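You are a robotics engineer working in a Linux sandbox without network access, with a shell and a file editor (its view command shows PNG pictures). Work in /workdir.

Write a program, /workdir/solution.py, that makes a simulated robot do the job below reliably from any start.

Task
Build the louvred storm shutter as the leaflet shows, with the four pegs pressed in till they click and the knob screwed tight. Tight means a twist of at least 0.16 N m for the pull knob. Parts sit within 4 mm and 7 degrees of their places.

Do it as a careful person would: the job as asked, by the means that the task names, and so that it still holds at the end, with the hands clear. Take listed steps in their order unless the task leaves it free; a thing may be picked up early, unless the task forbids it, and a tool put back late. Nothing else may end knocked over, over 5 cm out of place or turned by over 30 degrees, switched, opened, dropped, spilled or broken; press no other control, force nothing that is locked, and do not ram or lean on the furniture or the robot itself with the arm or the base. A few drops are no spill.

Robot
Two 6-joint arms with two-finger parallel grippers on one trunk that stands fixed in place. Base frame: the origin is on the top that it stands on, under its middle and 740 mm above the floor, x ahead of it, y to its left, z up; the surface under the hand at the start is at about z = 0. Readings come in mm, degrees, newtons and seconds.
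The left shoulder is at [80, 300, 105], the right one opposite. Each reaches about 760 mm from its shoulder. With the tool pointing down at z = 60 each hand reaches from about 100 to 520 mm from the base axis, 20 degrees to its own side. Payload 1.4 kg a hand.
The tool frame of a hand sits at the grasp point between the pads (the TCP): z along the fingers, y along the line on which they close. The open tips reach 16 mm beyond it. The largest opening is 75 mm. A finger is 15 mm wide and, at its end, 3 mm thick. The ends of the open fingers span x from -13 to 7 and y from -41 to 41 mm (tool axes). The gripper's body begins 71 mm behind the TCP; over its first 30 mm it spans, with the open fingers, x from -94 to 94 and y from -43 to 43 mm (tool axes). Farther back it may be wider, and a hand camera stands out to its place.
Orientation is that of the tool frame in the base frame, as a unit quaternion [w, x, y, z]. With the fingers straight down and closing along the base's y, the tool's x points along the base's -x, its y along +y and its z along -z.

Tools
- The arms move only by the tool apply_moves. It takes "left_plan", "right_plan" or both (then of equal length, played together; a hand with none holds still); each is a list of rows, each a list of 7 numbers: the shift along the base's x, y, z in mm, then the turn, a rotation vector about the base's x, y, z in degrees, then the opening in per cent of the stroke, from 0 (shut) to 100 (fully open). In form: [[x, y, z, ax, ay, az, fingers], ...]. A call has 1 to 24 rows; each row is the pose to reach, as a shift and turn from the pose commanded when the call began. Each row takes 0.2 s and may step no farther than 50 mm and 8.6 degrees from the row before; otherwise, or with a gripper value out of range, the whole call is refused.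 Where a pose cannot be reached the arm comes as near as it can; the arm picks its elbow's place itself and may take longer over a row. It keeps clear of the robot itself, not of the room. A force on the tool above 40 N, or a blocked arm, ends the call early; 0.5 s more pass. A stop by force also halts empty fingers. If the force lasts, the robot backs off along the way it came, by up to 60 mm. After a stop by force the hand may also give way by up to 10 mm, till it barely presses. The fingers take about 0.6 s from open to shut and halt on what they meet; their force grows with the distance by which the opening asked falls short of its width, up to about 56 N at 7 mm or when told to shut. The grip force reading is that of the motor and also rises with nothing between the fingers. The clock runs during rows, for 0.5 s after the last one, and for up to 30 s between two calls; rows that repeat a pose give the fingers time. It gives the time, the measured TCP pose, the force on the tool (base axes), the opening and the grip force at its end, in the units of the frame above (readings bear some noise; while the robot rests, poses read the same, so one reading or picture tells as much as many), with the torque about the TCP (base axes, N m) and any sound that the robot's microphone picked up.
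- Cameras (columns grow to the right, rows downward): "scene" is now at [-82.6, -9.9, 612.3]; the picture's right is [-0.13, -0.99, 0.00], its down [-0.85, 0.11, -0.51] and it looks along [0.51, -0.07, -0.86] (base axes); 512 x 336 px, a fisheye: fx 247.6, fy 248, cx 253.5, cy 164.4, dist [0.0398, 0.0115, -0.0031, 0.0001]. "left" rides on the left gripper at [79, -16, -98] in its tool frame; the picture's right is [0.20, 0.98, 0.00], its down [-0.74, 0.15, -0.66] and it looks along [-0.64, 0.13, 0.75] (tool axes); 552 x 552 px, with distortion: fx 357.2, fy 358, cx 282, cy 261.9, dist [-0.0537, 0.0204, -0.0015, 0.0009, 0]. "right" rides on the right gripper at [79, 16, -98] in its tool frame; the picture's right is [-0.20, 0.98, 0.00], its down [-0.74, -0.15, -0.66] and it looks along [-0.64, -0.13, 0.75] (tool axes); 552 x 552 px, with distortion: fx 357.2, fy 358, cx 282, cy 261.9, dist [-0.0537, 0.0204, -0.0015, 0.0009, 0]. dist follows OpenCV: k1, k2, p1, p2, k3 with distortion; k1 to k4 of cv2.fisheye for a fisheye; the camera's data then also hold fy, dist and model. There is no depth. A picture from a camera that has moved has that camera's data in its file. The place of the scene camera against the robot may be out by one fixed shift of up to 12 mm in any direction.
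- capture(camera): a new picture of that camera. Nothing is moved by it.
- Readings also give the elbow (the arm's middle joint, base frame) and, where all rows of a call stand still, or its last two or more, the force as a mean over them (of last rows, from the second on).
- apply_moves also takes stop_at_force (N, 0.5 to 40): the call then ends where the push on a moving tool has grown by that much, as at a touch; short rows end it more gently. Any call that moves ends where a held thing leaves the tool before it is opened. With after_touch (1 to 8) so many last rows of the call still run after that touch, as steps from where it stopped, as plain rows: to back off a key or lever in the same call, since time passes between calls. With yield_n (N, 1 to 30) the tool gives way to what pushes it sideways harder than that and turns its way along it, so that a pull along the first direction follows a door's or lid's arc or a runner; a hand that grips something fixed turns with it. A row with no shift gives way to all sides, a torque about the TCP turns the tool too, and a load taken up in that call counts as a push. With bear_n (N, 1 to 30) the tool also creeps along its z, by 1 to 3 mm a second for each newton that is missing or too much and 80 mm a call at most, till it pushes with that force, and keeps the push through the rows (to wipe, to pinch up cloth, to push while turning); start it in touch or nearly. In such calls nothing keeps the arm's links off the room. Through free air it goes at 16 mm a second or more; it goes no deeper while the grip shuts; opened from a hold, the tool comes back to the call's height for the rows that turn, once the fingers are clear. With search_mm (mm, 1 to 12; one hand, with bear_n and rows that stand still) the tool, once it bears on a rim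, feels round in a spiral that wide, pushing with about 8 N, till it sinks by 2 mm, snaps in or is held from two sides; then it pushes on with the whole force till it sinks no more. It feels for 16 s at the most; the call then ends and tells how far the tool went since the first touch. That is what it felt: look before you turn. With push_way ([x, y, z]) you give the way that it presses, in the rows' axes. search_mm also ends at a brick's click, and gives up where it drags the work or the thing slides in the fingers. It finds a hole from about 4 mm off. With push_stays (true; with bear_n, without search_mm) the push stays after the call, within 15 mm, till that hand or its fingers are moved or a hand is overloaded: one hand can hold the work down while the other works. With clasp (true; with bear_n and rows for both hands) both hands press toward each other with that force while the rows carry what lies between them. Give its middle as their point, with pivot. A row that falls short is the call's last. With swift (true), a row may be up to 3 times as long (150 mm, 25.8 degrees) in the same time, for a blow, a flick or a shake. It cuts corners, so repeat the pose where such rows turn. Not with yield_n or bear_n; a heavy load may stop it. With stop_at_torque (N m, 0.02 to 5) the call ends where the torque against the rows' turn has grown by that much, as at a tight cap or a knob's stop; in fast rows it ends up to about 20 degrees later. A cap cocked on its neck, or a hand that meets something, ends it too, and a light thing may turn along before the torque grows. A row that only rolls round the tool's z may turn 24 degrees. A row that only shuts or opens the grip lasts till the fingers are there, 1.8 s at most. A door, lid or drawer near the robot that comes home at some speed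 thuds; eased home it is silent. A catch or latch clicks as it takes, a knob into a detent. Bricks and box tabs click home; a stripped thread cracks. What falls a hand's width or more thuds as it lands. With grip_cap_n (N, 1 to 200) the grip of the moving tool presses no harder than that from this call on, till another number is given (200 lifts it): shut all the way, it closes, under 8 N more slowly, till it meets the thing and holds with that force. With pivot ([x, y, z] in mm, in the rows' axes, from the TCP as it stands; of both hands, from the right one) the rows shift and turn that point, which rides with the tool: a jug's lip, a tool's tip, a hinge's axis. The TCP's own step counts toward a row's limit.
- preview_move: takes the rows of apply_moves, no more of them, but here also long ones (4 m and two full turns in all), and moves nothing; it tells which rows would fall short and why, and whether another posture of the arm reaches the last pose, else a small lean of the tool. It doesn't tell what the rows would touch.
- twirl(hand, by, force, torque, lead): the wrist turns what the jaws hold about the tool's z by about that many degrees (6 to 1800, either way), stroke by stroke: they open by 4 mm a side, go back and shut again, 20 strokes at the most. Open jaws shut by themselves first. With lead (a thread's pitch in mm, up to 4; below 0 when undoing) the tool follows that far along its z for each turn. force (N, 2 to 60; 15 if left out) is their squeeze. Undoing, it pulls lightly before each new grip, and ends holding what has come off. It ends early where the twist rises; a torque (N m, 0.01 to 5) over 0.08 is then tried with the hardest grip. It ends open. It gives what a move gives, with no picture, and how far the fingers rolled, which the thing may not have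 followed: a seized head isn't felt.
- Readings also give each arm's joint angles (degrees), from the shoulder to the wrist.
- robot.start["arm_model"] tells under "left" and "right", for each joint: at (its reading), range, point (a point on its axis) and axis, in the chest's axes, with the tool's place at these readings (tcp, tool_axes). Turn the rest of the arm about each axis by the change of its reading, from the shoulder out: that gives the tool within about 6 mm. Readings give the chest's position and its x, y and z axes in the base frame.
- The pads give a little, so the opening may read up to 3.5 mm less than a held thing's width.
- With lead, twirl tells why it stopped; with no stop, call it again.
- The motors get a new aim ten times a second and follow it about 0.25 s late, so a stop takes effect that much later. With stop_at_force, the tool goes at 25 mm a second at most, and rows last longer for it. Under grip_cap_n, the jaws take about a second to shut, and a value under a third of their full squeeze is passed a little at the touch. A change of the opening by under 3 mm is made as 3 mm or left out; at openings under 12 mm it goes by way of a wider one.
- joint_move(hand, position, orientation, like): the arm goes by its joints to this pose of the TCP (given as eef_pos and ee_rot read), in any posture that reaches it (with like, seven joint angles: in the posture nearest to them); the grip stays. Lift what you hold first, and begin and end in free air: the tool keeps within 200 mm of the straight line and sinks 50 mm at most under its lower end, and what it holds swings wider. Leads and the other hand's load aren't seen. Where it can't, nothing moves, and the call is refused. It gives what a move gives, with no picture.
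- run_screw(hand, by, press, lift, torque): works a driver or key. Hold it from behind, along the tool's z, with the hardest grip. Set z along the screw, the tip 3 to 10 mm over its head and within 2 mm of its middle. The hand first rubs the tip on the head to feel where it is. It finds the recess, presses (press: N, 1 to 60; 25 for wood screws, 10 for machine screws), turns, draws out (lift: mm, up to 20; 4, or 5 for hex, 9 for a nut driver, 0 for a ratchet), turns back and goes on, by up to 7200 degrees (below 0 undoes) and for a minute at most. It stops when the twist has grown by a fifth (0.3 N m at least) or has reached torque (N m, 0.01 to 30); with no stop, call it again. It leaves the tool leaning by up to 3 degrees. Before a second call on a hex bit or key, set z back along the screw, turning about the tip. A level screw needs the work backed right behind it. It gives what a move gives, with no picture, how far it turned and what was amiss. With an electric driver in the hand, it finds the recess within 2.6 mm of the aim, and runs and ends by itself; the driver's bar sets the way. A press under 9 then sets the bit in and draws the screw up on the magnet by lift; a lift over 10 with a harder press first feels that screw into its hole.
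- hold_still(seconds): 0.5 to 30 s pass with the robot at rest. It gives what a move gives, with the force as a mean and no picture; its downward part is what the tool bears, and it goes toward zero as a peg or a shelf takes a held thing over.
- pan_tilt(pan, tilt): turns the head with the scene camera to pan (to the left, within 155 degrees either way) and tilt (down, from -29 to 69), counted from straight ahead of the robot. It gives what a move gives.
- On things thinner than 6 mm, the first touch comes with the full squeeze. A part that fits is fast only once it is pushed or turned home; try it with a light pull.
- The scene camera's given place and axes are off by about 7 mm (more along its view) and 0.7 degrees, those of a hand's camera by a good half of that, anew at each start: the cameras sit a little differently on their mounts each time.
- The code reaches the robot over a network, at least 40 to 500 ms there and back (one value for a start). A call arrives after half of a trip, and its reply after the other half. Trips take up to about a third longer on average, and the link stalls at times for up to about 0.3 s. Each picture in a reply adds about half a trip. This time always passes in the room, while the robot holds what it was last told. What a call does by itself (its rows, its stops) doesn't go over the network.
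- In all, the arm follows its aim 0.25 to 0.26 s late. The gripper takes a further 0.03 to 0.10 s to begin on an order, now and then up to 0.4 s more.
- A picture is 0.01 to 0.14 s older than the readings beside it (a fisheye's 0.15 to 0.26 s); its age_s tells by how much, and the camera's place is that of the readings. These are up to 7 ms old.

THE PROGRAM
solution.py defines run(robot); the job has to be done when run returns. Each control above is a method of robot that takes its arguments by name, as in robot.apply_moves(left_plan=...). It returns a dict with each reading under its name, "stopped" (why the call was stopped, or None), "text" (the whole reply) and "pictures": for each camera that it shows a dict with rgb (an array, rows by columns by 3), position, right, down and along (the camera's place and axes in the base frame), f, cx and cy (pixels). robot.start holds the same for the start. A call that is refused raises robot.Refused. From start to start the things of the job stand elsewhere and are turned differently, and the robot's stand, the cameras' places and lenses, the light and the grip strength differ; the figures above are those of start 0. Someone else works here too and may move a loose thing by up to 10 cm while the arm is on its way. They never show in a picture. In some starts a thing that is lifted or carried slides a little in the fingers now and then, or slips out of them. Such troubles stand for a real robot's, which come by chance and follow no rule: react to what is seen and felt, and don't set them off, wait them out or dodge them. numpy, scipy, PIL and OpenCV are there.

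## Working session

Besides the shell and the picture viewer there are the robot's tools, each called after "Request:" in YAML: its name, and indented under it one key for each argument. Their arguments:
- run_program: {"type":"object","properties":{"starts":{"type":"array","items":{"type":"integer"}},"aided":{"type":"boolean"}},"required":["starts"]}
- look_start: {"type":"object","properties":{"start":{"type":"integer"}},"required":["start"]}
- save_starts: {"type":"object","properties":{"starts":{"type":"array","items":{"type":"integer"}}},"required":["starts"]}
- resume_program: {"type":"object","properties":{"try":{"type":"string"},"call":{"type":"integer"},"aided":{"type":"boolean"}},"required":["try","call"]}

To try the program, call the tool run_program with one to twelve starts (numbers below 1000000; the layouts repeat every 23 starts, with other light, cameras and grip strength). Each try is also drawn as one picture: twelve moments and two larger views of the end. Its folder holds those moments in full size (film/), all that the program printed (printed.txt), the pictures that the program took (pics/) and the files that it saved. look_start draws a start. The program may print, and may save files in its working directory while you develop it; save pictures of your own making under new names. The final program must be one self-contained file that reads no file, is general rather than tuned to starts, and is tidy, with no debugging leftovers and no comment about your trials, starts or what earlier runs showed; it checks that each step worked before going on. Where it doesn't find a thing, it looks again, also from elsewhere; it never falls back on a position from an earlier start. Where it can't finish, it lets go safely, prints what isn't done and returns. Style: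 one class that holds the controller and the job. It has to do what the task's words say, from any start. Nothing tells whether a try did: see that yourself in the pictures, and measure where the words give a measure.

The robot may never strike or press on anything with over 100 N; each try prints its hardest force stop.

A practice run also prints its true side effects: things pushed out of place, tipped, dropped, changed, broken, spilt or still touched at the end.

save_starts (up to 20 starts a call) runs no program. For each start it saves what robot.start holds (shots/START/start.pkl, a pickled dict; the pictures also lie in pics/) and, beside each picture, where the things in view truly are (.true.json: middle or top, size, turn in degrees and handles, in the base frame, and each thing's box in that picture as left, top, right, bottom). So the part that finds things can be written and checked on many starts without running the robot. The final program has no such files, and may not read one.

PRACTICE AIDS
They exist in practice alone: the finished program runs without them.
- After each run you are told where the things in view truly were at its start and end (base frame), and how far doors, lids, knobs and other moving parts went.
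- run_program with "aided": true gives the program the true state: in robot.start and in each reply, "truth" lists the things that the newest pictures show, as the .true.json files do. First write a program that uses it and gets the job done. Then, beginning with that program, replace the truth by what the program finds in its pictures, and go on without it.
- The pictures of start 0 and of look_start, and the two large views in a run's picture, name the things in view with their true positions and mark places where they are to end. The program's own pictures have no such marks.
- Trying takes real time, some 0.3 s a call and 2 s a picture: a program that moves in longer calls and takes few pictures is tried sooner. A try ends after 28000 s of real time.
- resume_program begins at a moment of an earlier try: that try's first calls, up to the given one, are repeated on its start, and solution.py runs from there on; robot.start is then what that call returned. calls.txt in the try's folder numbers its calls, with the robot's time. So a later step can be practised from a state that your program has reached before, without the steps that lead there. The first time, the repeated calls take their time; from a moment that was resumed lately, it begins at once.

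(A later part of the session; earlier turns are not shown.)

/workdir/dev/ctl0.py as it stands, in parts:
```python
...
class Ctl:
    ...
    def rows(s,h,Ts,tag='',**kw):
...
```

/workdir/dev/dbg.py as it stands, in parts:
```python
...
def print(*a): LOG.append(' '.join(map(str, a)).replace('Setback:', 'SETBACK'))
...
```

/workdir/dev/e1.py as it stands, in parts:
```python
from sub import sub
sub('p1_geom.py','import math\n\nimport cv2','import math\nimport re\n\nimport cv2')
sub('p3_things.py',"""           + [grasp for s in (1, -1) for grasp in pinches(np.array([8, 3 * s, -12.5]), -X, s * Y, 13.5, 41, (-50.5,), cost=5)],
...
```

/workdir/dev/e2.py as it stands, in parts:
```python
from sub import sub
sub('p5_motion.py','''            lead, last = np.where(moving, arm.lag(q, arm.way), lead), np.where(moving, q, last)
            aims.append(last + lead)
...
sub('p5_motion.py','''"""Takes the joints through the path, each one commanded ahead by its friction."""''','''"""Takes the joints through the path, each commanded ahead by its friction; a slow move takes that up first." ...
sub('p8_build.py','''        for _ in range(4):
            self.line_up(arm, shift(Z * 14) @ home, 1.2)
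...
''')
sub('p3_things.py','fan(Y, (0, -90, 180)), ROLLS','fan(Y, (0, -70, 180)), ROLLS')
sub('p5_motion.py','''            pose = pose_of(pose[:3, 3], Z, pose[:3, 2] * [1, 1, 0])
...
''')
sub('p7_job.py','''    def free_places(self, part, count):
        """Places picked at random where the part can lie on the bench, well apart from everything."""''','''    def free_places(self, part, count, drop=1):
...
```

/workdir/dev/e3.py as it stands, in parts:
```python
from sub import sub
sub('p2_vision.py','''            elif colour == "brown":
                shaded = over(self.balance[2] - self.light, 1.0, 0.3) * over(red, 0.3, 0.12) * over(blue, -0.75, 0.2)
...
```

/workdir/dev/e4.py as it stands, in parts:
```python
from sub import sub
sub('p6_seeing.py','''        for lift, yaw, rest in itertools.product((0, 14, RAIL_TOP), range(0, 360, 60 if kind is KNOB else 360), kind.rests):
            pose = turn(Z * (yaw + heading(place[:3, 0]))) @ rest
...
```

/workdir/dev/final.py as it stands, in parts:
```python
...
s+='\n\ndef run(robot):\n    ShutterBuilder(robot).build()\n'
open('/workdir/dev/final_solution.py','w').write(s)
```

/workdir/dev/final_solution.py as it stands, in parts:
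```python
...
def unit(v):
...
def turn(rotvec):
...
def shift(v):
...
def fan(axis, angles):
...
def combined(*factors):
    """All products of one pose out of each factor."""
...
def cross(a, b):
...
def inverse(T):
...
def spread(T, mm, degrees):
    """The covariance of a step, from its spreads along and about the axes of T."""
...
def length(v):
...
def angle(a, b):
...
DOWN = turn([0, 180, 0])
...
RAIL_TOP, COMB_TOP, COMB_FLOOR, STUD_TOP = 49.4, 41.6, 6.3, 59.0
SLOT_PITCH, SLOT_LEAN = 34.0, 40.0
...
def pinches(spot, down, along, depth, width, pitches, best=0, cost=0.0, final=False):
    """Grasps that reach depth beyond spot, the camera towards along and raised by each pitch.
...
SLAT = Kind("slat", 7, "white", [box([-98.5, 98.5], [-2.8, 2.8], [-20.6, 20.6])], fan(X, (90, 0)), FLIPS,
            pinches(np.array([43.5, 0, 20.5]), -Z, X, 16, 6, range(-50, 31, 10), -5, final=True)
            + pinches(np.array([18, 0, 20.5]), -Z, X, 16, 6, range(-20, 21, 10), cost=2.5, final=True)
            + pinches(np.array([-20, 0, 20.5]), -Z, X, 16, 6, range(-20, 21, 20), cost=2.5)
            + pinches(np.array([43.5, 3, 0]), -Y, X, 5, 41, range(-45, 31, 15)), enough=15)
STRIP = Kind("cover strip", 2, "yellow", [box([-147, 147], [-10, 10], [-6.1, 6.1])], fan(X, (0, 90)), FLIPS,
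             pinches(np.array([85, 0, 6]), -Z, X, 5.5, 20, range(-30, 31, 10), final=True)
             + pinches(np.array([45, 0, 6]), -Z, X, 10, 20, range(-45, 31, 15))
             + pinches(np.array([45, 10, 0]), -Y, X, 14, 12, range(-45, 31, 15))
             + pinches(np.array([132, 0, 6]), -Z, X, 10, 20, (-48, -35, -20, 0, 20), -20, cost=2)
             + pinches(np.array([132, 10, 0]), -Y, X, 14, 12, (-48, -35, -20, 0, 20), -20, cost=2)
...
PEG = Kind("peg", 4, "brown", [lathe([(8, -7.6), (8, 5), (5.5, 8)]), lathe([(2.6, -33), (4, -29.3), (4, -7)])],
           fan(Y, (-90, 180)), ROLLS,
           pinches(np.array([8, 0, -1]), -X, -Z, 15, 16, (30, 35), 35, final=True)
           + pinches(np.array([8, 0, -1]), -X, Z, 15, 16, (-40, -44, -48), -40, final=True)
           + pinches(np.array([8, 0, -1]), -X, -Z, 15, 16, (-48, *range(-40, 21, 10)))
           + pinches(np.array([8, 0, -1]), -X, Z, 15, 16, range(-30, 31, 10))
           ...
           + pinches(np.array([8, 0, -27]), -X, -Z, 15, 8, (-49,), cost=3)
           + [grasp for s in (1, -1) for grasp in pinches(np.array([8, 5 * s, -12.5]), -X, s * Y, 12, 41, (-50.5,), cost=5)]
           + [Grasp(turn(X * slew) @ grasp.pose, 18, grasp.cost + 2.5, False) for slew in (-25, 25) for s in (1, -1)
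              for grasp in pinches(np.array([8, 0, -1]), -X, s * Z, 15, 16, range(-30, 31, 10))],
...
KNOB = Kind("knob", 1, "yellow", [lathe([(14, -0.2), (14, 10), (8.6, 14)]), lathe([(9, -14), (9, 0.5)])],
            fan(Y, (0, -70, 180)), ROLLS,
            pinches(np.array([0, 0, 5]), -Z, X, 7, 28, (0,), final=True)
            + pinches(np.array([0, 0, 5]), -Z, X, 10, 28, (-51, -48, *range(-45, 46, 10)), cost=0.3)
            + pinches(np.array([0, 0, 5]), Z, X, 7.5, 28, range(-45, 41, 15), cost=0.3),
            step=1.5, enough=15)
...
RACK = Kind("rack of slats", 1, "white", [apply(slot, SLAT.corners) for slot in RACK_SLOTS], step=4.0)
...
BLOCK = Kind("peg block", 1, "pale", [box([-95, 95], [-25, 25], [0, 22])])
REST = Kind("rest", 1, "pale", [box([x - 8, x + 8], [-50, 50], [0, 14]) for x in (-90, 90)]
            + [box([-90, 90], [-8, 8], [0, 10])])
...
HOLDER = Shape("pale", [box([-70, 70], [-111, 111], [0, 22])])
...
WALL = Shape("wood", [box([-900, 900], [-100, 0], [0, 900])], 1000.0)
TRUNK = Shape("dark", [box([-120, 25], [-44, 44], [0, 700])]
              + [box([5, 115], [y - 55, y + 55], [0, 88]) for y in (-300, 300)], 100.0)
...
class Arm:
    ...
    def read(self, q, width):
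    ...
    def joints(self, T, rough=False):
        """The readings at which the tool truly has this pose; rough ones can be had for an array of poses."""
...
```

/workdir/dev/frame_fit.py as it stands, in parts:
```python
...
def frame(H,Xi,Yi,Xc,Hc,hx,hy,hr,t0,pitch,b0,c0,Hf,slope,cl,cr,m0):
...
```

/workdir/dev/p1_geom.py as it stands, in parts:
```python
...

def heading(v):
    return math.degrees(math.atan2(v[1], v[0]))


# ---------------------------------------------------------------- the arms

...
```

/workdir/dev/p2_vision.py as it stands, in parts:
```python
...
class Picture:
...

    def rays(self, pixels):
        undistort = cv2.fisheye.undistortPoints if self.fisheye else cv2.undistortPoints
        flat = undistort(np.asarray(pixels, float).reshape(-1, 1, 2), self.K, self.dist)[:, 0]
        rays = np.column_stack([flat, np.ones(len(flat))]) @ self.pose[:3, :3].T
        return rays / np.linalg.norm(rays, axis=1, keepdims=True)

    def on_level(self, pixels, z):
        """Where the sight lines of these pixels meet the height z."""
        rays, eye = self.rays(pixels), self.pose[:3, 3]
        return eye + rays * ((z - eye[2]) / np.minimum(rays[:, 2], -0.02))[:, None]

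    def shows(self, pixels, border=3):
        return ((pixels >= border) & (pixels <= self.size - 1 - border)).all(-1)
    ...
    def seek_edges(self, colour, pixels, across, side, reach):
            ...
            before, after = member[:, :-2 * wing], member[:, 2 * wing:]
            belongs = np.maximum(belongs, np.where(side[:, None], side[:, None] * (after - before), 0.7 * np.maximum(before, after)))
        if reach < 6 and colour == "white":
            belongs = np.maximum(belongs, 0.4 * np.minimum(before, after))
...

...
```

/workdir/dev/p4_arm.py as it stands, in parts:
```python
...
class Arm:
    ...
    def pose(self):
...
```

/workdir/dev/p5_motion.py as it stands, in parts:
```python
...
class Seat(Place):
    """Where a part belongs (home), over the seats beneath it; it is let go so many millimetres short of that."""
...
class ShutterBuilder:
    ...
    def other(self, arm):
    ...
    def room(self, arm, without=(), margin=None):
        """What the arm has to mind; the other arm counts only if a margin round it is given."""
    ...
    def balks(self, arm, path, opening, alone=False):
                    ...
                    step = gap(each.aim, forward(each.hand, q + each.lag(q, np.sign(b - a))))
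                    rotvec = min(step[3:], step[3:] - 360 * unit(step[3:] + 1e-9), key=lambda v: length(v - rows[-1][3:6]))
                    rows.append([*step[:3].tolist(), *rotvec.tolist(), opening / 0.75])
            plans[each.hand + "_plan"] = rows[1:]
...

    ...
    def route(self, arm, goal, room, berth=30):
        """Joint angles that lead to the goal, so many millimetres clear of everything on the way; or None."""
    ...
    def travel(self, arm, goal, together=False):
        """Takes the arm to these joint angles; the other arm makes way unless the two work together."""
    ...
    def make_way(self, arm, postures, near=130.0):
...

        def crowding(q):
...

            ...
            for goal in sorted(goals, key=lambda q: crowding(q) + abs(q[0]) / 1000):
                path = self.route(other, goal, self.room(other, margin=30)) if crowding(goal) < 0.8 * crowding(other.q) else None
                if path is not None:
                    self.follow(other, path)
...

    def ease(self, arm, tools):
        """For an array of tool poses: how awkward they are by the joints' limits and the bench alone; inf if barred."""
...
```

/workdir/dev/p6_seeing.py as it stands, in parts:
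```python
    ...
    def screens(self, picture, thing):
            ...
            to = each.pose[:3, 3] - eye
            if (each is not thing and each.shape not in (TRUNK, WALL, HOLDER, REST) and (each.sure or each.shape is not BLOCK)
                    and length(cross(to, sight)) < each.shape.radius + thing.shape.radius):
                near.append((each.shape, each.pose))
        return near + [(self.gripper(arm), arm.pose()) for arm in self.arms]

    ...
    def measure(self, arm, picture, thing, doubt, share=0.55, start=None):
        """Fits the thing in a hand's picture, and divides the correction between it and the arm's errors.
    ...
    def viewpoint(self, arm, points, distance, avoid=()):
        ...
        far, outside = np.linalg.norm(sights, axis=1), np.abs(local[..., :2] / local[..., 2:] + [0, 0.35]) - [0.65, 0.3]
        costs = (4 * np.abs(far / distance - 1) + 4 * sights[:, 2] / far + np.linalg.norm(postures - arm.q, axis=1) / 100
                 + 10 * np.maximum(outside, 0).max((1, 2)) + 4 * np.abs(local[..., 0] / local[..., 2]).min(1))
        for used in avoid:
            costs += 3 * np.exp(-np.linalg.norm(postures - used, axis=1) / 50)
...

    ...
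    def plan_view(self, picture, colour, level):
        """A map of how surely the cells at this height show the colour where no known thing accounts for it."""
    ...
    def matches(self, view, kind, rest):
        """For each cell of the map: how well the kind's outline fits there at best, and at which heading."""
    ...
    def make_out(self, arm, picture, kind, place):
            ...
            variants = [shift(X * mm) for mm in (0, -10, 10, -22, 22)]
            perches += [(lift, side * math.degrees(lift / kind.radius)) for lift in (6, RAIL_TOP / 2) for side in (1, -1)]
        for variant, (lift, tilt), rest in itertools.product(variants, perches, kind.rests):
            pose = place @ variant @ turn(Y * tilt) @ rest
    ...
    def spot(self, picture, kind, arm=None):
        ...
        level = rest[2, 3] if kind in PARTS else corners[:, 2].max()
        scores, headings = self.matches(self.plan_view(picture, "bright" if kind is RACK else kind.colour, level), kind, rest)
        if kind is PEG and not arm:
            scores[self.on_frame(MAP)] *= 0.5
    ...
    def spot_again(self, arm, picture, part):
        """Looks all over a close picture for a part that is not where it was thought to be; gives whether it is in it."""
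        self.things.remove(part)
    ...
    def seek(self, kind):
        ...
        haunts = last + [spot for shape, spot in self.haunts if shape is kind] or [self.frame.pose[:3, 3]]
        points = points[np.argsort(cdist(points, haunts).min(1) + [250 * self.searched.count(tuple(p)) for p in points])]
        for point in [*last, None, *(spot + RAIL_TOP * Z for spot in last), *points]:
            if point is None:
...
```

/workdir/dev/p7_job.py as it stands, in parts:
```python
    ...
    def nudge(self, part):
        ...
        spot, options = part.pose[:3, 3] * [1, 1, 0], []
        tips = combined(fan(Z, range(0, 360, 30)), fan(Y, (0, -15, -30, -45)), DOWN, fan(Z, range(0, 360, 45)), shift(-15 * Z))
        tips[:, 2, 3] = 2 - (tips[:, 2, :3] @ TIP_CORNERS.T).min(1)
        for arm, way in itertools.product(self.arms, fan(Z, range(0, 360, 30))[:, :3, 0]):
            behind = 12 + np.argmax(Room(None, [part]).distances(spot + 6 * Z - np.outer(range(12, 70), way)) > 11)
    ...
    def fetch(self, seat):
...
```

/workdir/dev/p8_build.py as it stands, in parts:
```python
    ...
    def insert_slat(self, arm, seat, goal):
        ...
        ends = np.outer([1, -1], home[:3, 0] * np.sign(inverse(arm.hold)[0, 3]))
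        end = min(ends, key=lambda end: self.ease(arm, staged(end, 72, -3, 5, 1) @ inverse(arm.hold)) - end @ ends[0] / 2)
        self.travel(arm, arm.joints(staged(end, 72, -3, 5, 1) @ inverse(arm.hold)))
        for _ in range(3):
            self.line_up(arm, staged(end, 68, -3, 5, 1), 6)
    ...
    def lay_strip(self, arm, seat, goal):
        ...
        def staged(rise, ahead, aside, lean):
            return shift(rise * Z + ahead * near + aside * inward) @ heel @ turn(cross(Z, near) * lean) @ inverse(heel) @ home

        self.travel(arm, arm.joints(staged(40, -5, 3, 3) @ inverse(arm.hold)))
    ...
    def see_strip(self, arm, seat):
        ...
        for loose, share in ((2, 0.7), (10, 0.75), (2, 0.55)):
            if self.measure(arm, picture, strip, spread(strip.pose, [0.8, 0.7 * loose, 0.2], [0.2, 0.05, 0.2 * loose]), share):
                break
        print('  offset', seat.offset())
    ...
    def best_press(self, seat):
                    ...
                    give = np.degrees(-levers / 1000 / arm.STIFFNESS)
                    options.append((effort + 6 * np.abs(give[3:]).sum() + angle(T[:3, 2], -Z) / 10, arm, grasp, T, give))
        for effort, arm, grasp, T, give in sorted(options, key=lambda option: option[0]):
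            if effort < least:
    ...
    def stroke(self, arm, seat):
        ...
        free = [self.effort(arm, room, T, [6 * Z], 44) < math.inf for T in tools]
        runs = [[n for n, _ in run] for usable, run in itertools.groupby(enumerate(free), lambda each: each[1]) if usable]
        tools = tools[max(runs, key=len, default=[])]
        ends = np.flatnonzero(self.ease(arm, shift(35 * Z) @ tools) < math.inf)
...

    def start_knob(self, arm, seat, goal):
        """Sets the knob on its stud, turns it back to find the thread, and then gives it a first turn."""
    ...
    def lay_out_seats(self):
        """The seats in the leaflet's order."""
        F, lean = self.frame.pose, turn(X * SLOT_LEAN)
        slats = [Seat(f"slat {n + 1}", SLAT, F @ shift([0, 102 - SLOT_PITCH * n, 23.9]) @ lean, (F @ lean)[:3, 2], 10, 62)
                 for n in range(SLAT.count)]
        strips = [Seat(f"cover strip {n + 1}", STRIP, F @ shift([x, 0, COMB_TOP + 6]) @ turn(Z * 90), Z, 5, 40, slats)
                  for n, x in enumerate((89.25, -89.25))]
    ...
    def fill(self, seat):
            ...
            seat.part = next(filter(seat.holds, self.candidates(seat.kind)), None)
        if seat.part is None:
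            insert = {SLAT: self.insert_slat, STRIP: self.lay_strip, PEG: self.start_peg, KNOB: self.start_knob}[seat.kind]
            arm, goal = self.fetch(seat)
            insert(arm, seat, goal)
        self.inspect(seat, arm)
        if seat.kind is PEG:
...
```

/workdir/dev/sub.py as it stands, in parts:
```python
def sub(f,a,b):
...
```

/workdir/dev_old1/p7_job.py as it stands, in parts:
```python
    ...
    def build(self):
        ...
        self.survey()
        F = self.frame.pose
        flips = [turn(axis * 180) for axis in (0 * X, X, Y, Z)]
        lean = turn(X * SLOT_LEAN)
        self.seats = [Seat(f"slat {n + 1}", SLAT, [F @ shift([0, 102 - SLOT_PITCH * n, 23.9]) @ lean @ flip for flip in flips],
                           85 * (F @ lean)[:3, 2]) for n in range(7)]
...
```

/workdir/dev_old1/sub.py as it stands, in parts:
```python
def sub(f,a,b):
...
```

```bash
cd /workdir/dev; mkdir -p bak && cp p[1-8]_[a-z]*.py bak/; cat > e.py <<'EOF'
from sub import sub
sub('p2_vision.py',"""            belongs = np.maximum(belongs, np.where(side[:, None], side[:, None] * (after - before), 0.7 * np.maximum(before, after)))
""","""            outline, crease = side[:, None] * (after - before), 0.7 * np.maximum(before, after)
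            belongs = np.maximum(belongs, np.where(side[:, None], outline, crease))
""")
sub('p3_things.py',"""           + [grasp for s in (1, -1) for grasp in pinches(np.array([8, 5 * s, -12.5]), -X, s * Y, 12, 41, (-50.5,), cost=5)]
""","""           + pinches(np.array([8, 5, -12.5]), -X, Y, 12, 41, (-50.5,), cost=5)
           + pinches(np.array([8, -5, -12.5]), -X, -Y, 12, 41, (-50.5,), cost=5)
""")
sub('p5_motion.py',"""                    rotvec = min(step[3:], step[3:] - 360 * unit(step[3:] + 1e-9), key=lambda v: length(v - rows[-1][3:6]))
""","""                    both_ways = step[3:], step[3:] - 360 * unit(step[3:] + 1e-9)
                    rotvec = min(both_ways, key=lambda way: length(way - rows[-1][3:6]))
""")
sub('p5_motion.py',"""                path = self.route(other, goal, self.room(other, margin=30)) if crowding(goal) < 0.8 * crowding(other.q) else None
""","""                helps = crowding(goal) < 0.8 * crowding(other.q)
                path = self.route(other, goal, self.room(other, margin=30)) if helps else None
""")
sub('p6_seeing.py',"""            if (each is not thing and each.shape not in (TRUNK, WALL, HOLDER, REST) and (each.sure or each.shape is not BLOCK)
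                    and length(cross(to, sight)) < each.shape.radius + thing.shape.radius):
""","""            counts = each.shape not in (TRUNK, WALL, HOLDER, REST) and (each.sure or each.shape is not BLOCK)
            if counts and each is not thing and length(cross(to, sight)) < each.shape.radius + thing.shape.radius:
""")
sub('p6_seeing.py',"""        costs = (4 * np.abs(far / distance - 1) + 4 * sights[:, 2] / far + np.linalg.norm(postures - arm.q, axis=1) / 100
                 + 10 * np.maximum(outside, 0).max((1, 2)) + 4 * np.abs(local[..., 0] / local[..., 2]).min(1))
""","""        costs = 4 * np.abs(far / distance - 1) + 4 * sights[:, 2] / far + np.linalg.norm(postures - arm.q, axis=1) / 100
        costs += 10 * np.maximum(outside, 0).max((1, 2)) + 4 * np.abs(local[..., 0] / local[..., 2]).min(1)
""")
sub('p6_seeing.py',"""            perches += [(lift, side * math.degrees(lift / kind.radius)) for lift in (6, RAIL_TOP / 2) for side in (1, -1)]
""","""            perches += [(lift, s * math.degrees(lift / kind.radius)) for lift in (6, RAIL_TOP / 2) for s in (1, -1)]
""")
sub('p6_seeing.py',"""        scores, headings = self.matches(self.plan_view(picture, "bright" if kind is RACK else kind.colour, level), kind, rest)
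""","""        view = self.plan_view(picture, "bright" if kind is RACK else kind.colour, level)
        scores, headings = self.matches(view, kind, rest)
""")
sub('p6_seeing.py','''"""Looks all over a close picture for a part that is not where it was thought to be; gives whether it is in it."""''',
'''"""Looks all over a close picture for a part that is not in its known place; gives whether it is there."""''')
sub('p6_seeing.py',"""        points = points[np.argsort(cdist(points, haunts).min(1) + [250 * self.searched.count(tuple(p)) for p in points])]
""","""        visits = np.array([self.searched.count(tuple(point)) for point in points])
        points = points[np.argsort(cdist(points, haunts).min(1) + 250 * visits)]
""")
sub('p7_job.py',"""        tips = combined(fan(Z, range(0, 360, 30)), fan(Y, (0, -15, -30, -45)), DOWN, fan(Z, range(0, 360, 45)), shift(-15 * Z))
""","""        tips = combined(fan(Z, range(0, 360, 30)), fan(Y, (0, -15, -30, -45)), DOWN, fan(Z, range(0, 360, 45)),
                        shift(-15 * Z))
""")
sub('p8_build.py',"""        end = min(ends, key=lambda end: self.ease(arm, staged(end, 72, -3, 5, 1) @ inverse(arm.hold)) - end @ ends[0] / 2)
        self.travel(arm, arm.joints(staged(end, 72, -3, 5, 1) @ inverse(arm.hold)))
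""","""        tools = np.array([staged(end, 72, -3, 5, 1) for end in ends]) @ inverse(arm.hold)
        easier = np.argmin(self.ease(arm, tools) + [0, 1])
        end = ends[easier]
        self.travel(arm, arm.joints(tools[easier]))
""")
sub('p8_build.py',"""            return shift(rise * Z + ahead * near + aside * inward) @ heel @ turn(cross(Z, near) * lean) @ inverse(heel) @ home
""","""            leaning = heel @ turn(cross(Z, near) * lean) @ inverse(heel) @ home
            return shift(rise * Z + ahead * near + aside * inward) @ leaning
""")
sub('p8_build.py',"""            if self.measure(arm, picture, strip, spread(strip.pose, [0.8, 0.7 * loose, 0.2], [0.2, 0.05, 0.2 * loose]), share):
""","""            doubt = spread(strip.pose, [0.8, 0.7 * loose, 0.2], [0.2, 0.05, 0.2 * loose])
            if self.measure(arm, picture, strip, doubt, share):
""")
sub('p8_build.py',"""                    options.append((effort + 6 * np.abs(give[3:]).sum() + angle(T[:3, 2], -Z) / 10, arm, grasp, T, give))
""","""                    effort += 6 * np.abs(give[3:]).sum() + angle(T[:3, 2], -Z) / 10
                    options.append((effort, arm, grasp, T, give))
""")
sub('p8_build.py',"""        runs = [[n for n, _ in run] for usable, run in itertools.groupby(enumerate(free), lambda each: each[1]) if usable]
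""","""        runs = [list(run) for usable, run in itertools.groupby(range(len(tools)), lambda n: free[n]) if usable]
""")
sub('p8_build.py',"""        F, lean = self.frame.pose, turn(X * SLOT_LEAN)
        slats = [Seat(f"slat {n + 1}", SLAT, F @ shift([0, 102 - SLOT_PITCH * n, 23.9]) @ lean, (F @ lean)[:3, 2], 10, 62)
                 for n in range(SLAT.count)]
""","""        F = self.frame.pose
        slots = [F @ shift([0, 102 - SLOT_PITCH * n, 23.9]) @ turn(X * SLOT_LEAN) for n in range(SLAT.count)]
        slats = [Seat(f"slat {n + 1}", SLAT, slot, slot[:3, 2], 10, 62) for n, slot in enumerate(slots)]
""")
sub('p8_build.py',"""        if seat.part is None:
            insert = {SLAT: self.insert_slat, STRIP: self.lay_strip, PEG: self.start_peg, KNOB: self.start_knob}[seat.kind]
            arm, goal = self.fetch(seat)
            insert(arm, seat, goal)
""","""        if seat.part is None:
            inserts = {SLAT: self.insert_slat, STRIP: self.lay_strip, PEG: self.start_peg, KNOB: self.start_knob}
            arm, goal = self.fetch(seat)
            inserts[seat.kind](arm, seat, goal)
""")
EOF
python e.py; python final.py; awk 'length>120{print FILENAME":"FNR": "$0}' final_solution.py; wc final_solution.py
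cat > unused.py <<'EOF'
import ast,collections,re
src=open('/workdir/dev/final_solution.py').read(); t=ast.parse(src)
words=collections.Counter(re.findall(r'[A-Za-z_]\w*',re.sub(r'(?s)""".*?"""','',src)))
for n in ast.walk(t):
    if isinstance(n,(ast.FunctionDef,ast.ClassDef)) and words[n.name]<2 and not n.name.startswith('__'): print('def',n.name)
    if isinstance(n,(ast.Import,ast.ImportFrom)):
        for a in n.names:
            if words[(a.asname or a.name)]<2: print('import',a.name)
for n in t.body:
    if isinstance(n,ast.Assign):
        for x in ast.walk(n):
            if isinstance(x,ast.Name) and isinstance(x.ctx,ast.Store) and words[x.id]<2: print('const',x.id)
stores=collections.Counter(); loads=collections.Counter()
for n in ast.walk(t):
    if isinstance(n,ast.Attribute): (stores if isinstance(n.ctx,ast.Store) else loads)[n.attr]+=1
print('attrs never read',[a for a in stores if not loads[a]])
for f in ast.walk(t):
    if isinstance(f,ast.FunctionDef):
        st={x.id for x in ast.walk(f) if isinstance(x,ast.Name) and isinstance(x.ctx,ast.Store)}|{a.arg for a in f.args.args}
        ld={x.id for x in ast.walk(f) if isinstance(x,ast.Name) and isinstance(x.ctx,ast.Load)}
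        u=st-ld-{'_','self'}
        if u: print(f.name,u)
import builtins
top={x.id for n in t.body if isinstance(n,ast.Assign) for x in ast.walk(n) if isinstance(x,ast.Name) and isinstance(x.ctx,ast.Store)}|{n.name for n in t.body if isinstance(n,(ast.FunctionDef,ast.ClassDef))}|{(a.asname or a.name) for n in t.body if isinstance(n,(ast.Import,ast.ImportFrom)) for a in n.names}|set(dir(builtins))
def funcs(body):
    for n in body:
        if isinstance(n,ast.FunctionDef): yield n
        if isinstance(n,ast.ClassDef): yield from funcs(n.body)
for f in funcs(t.body):
    st={x.id for x in ast.walk(f) if isinstance(x,ast.Name) and isinstance(x.ctx,ast.Store)}|{a.arg for a in ast.walk(f) if isinstance(a,ast.arg)}|{x.name for x in ast.walk(f) if isinstance(x,(ast.FunctionDef,ast.ExceptHandler))}
    u={x.id for x in ast.walk(f) if isinstance(x,ast.Name) and isinstance(x.ctx,ast.Load)}-st-top
    if u: print('undefined',f.name,u)
EOF
python unused.py; grep -n "print\|open(" final_solution.py; grep -n "#" final_solution.py
```

```text
  2249  15073 120020 final_solution.py
def heading
def on_level
attrs never read []
away {'T'}
start_knob {'goal'}
277:    def footprint(self, T, cell):
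1361:            score = cv2.filter2D(view[window], -1, kind.footprint(turn(Z * yaw) @ rest, CELL))
2216:                print(f"Setback: {setback}.")
2239:            print("The shutter is built.")
2242:            print(f"Not done, as {setback}: {undone or 'all steps'}.")
14:# ---------------------------------------------------------------- poses (4 x 4; mm and degrees)
116:# ---------------------------------------------------------------- the arms
215:# ---------------------------------------------------------------- shapes and their fit to pictures
431:        if colour == "brown":  # by hue rather than by brightness, which shadows change as much
504:# ---------------------------------------------------------------- the parts and the gripper
626:# For a part let go in its seat, in its own axes: how well its place is known, and how far off it may be (mm, degrees).
653:# ---------------------------------------------------------------- what is known of an arm and of the room
856:# ---------------------------------------------------------------- the controller and the job
920:    # ------------------------------------------------------------ moving
1019:    # ------------------------------------------------------------ finding ways
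1155:    # ------------------------------------------------------------ measuring with the hands' cameras
1310:    # ------------------------------------------------------------ finding things
1563:    # ------------------------------------------------------------ planning how a part gets to its seat
1690:    # ------------------------------------------------------------ taking, passing on and putting down
1857:    # ------------------------------------------------------------ seating the parts
2152:    # ------------------------------------------------------------ the job
```

```bash
cd /workdir/dev; cat > e.py <<'EOF'
from sub import sub
h='''def heading(v):
    return math.degrees(math.atan2(v[1], v[0]))


'''
sub('p1_geom.py',h,'')
sub('p2_vision.py','''    def on_level(self, pixels, z):
        """Where the sight lines of these pixels meet the height z."""
        rays, eye = self.rays(pixels), self.pose[:3, 3]
        return eye + rays * ((z - eye[2]) / np.minimum(rays[:, 2], -0.02))[:, None]

''','')
EOF
python e.py; grep -n "\.rays(" p[1-8]_[a-z]*.py | grep -v p2_old; grep -l "Error" ../runs/0[3-5]*/log.txt 2>/dev/null | while read f; do echo $f; grep -h "Error" $f | tail -1; done; ls ../runs | tail -5
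```

```text
052_start129
052_start130
052_start132
052_start147
052_start149
```

```bash
cd /workdir/dev; cat > e.py <<'EOF'
from sub import sub
sub('p2_vision.py','''    def rays(self, pixels):
        undistort = cv2.fisheye.undistortPoints if self.fisheye else cv2.undistortPoints
        flat = undistort(np.asarray(pixels, float).reshape(-1, 1, 2), self.K, self.dist)[:, 0]
        rays = np.column_stack([flat, np.ones(len(flat))]) @ self.pose[:3, :3].T
        return rays / np.linalg.norm(rays, axis=1, keepdims=True)

''','')
sub('p8_build.py','''    def start_knob(self, arm, seat, goal):''','''    def start_knob(self, arm, seat, _):''')
EOF
python e.py; python final.py; python unused.py; python - <<'EOF'
import ast,collections
t=ast.parse(open('/workdir/dev/final_solution.py').read())
att={n.attr for n in ast.walk(t) if isinstance(n,ast.Attribute)}
for c in t.body:
    if isinstance(c,ast.ClassDef):
        for f in c.body:
            if isinstance(f,ast.FunctionDef) and f.name not in att and not f.name.startswith('__'): print(c.name,f.name)
EOF
cp final_solution.py ../solution.py; cd ..; python -c "import solution; print('ok')"; sed -n 1,14p solution.py; tail -8 solution.py
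```

```text
attrs never read []
away {'T'}
ok
"""Builds the louvred storm shutter: seven slats, two cover strips, four pegs and the pull knob."""
import contextlib
import itertools
import math
import re

import cv2
import numpy as np
from scipy.sparse.csgraph import dijkstra
from scipy.spatial import ConvexHull
from scipy.spatial.distance import cdist
from scipy.spatial.transform import Rotation

# ---------------------------------------------------------------- poses (4 x 4; mm and degrees)
            print(f"Not done, as {setback}: {undone or 'all steps'}.")
        for arm in self.arms:
            with contextlib.suppress(Setback):
                self.persist(self.withdraw, arm, tries=4)


def run(robot):
    ShutterBuilder(robot).build()
```

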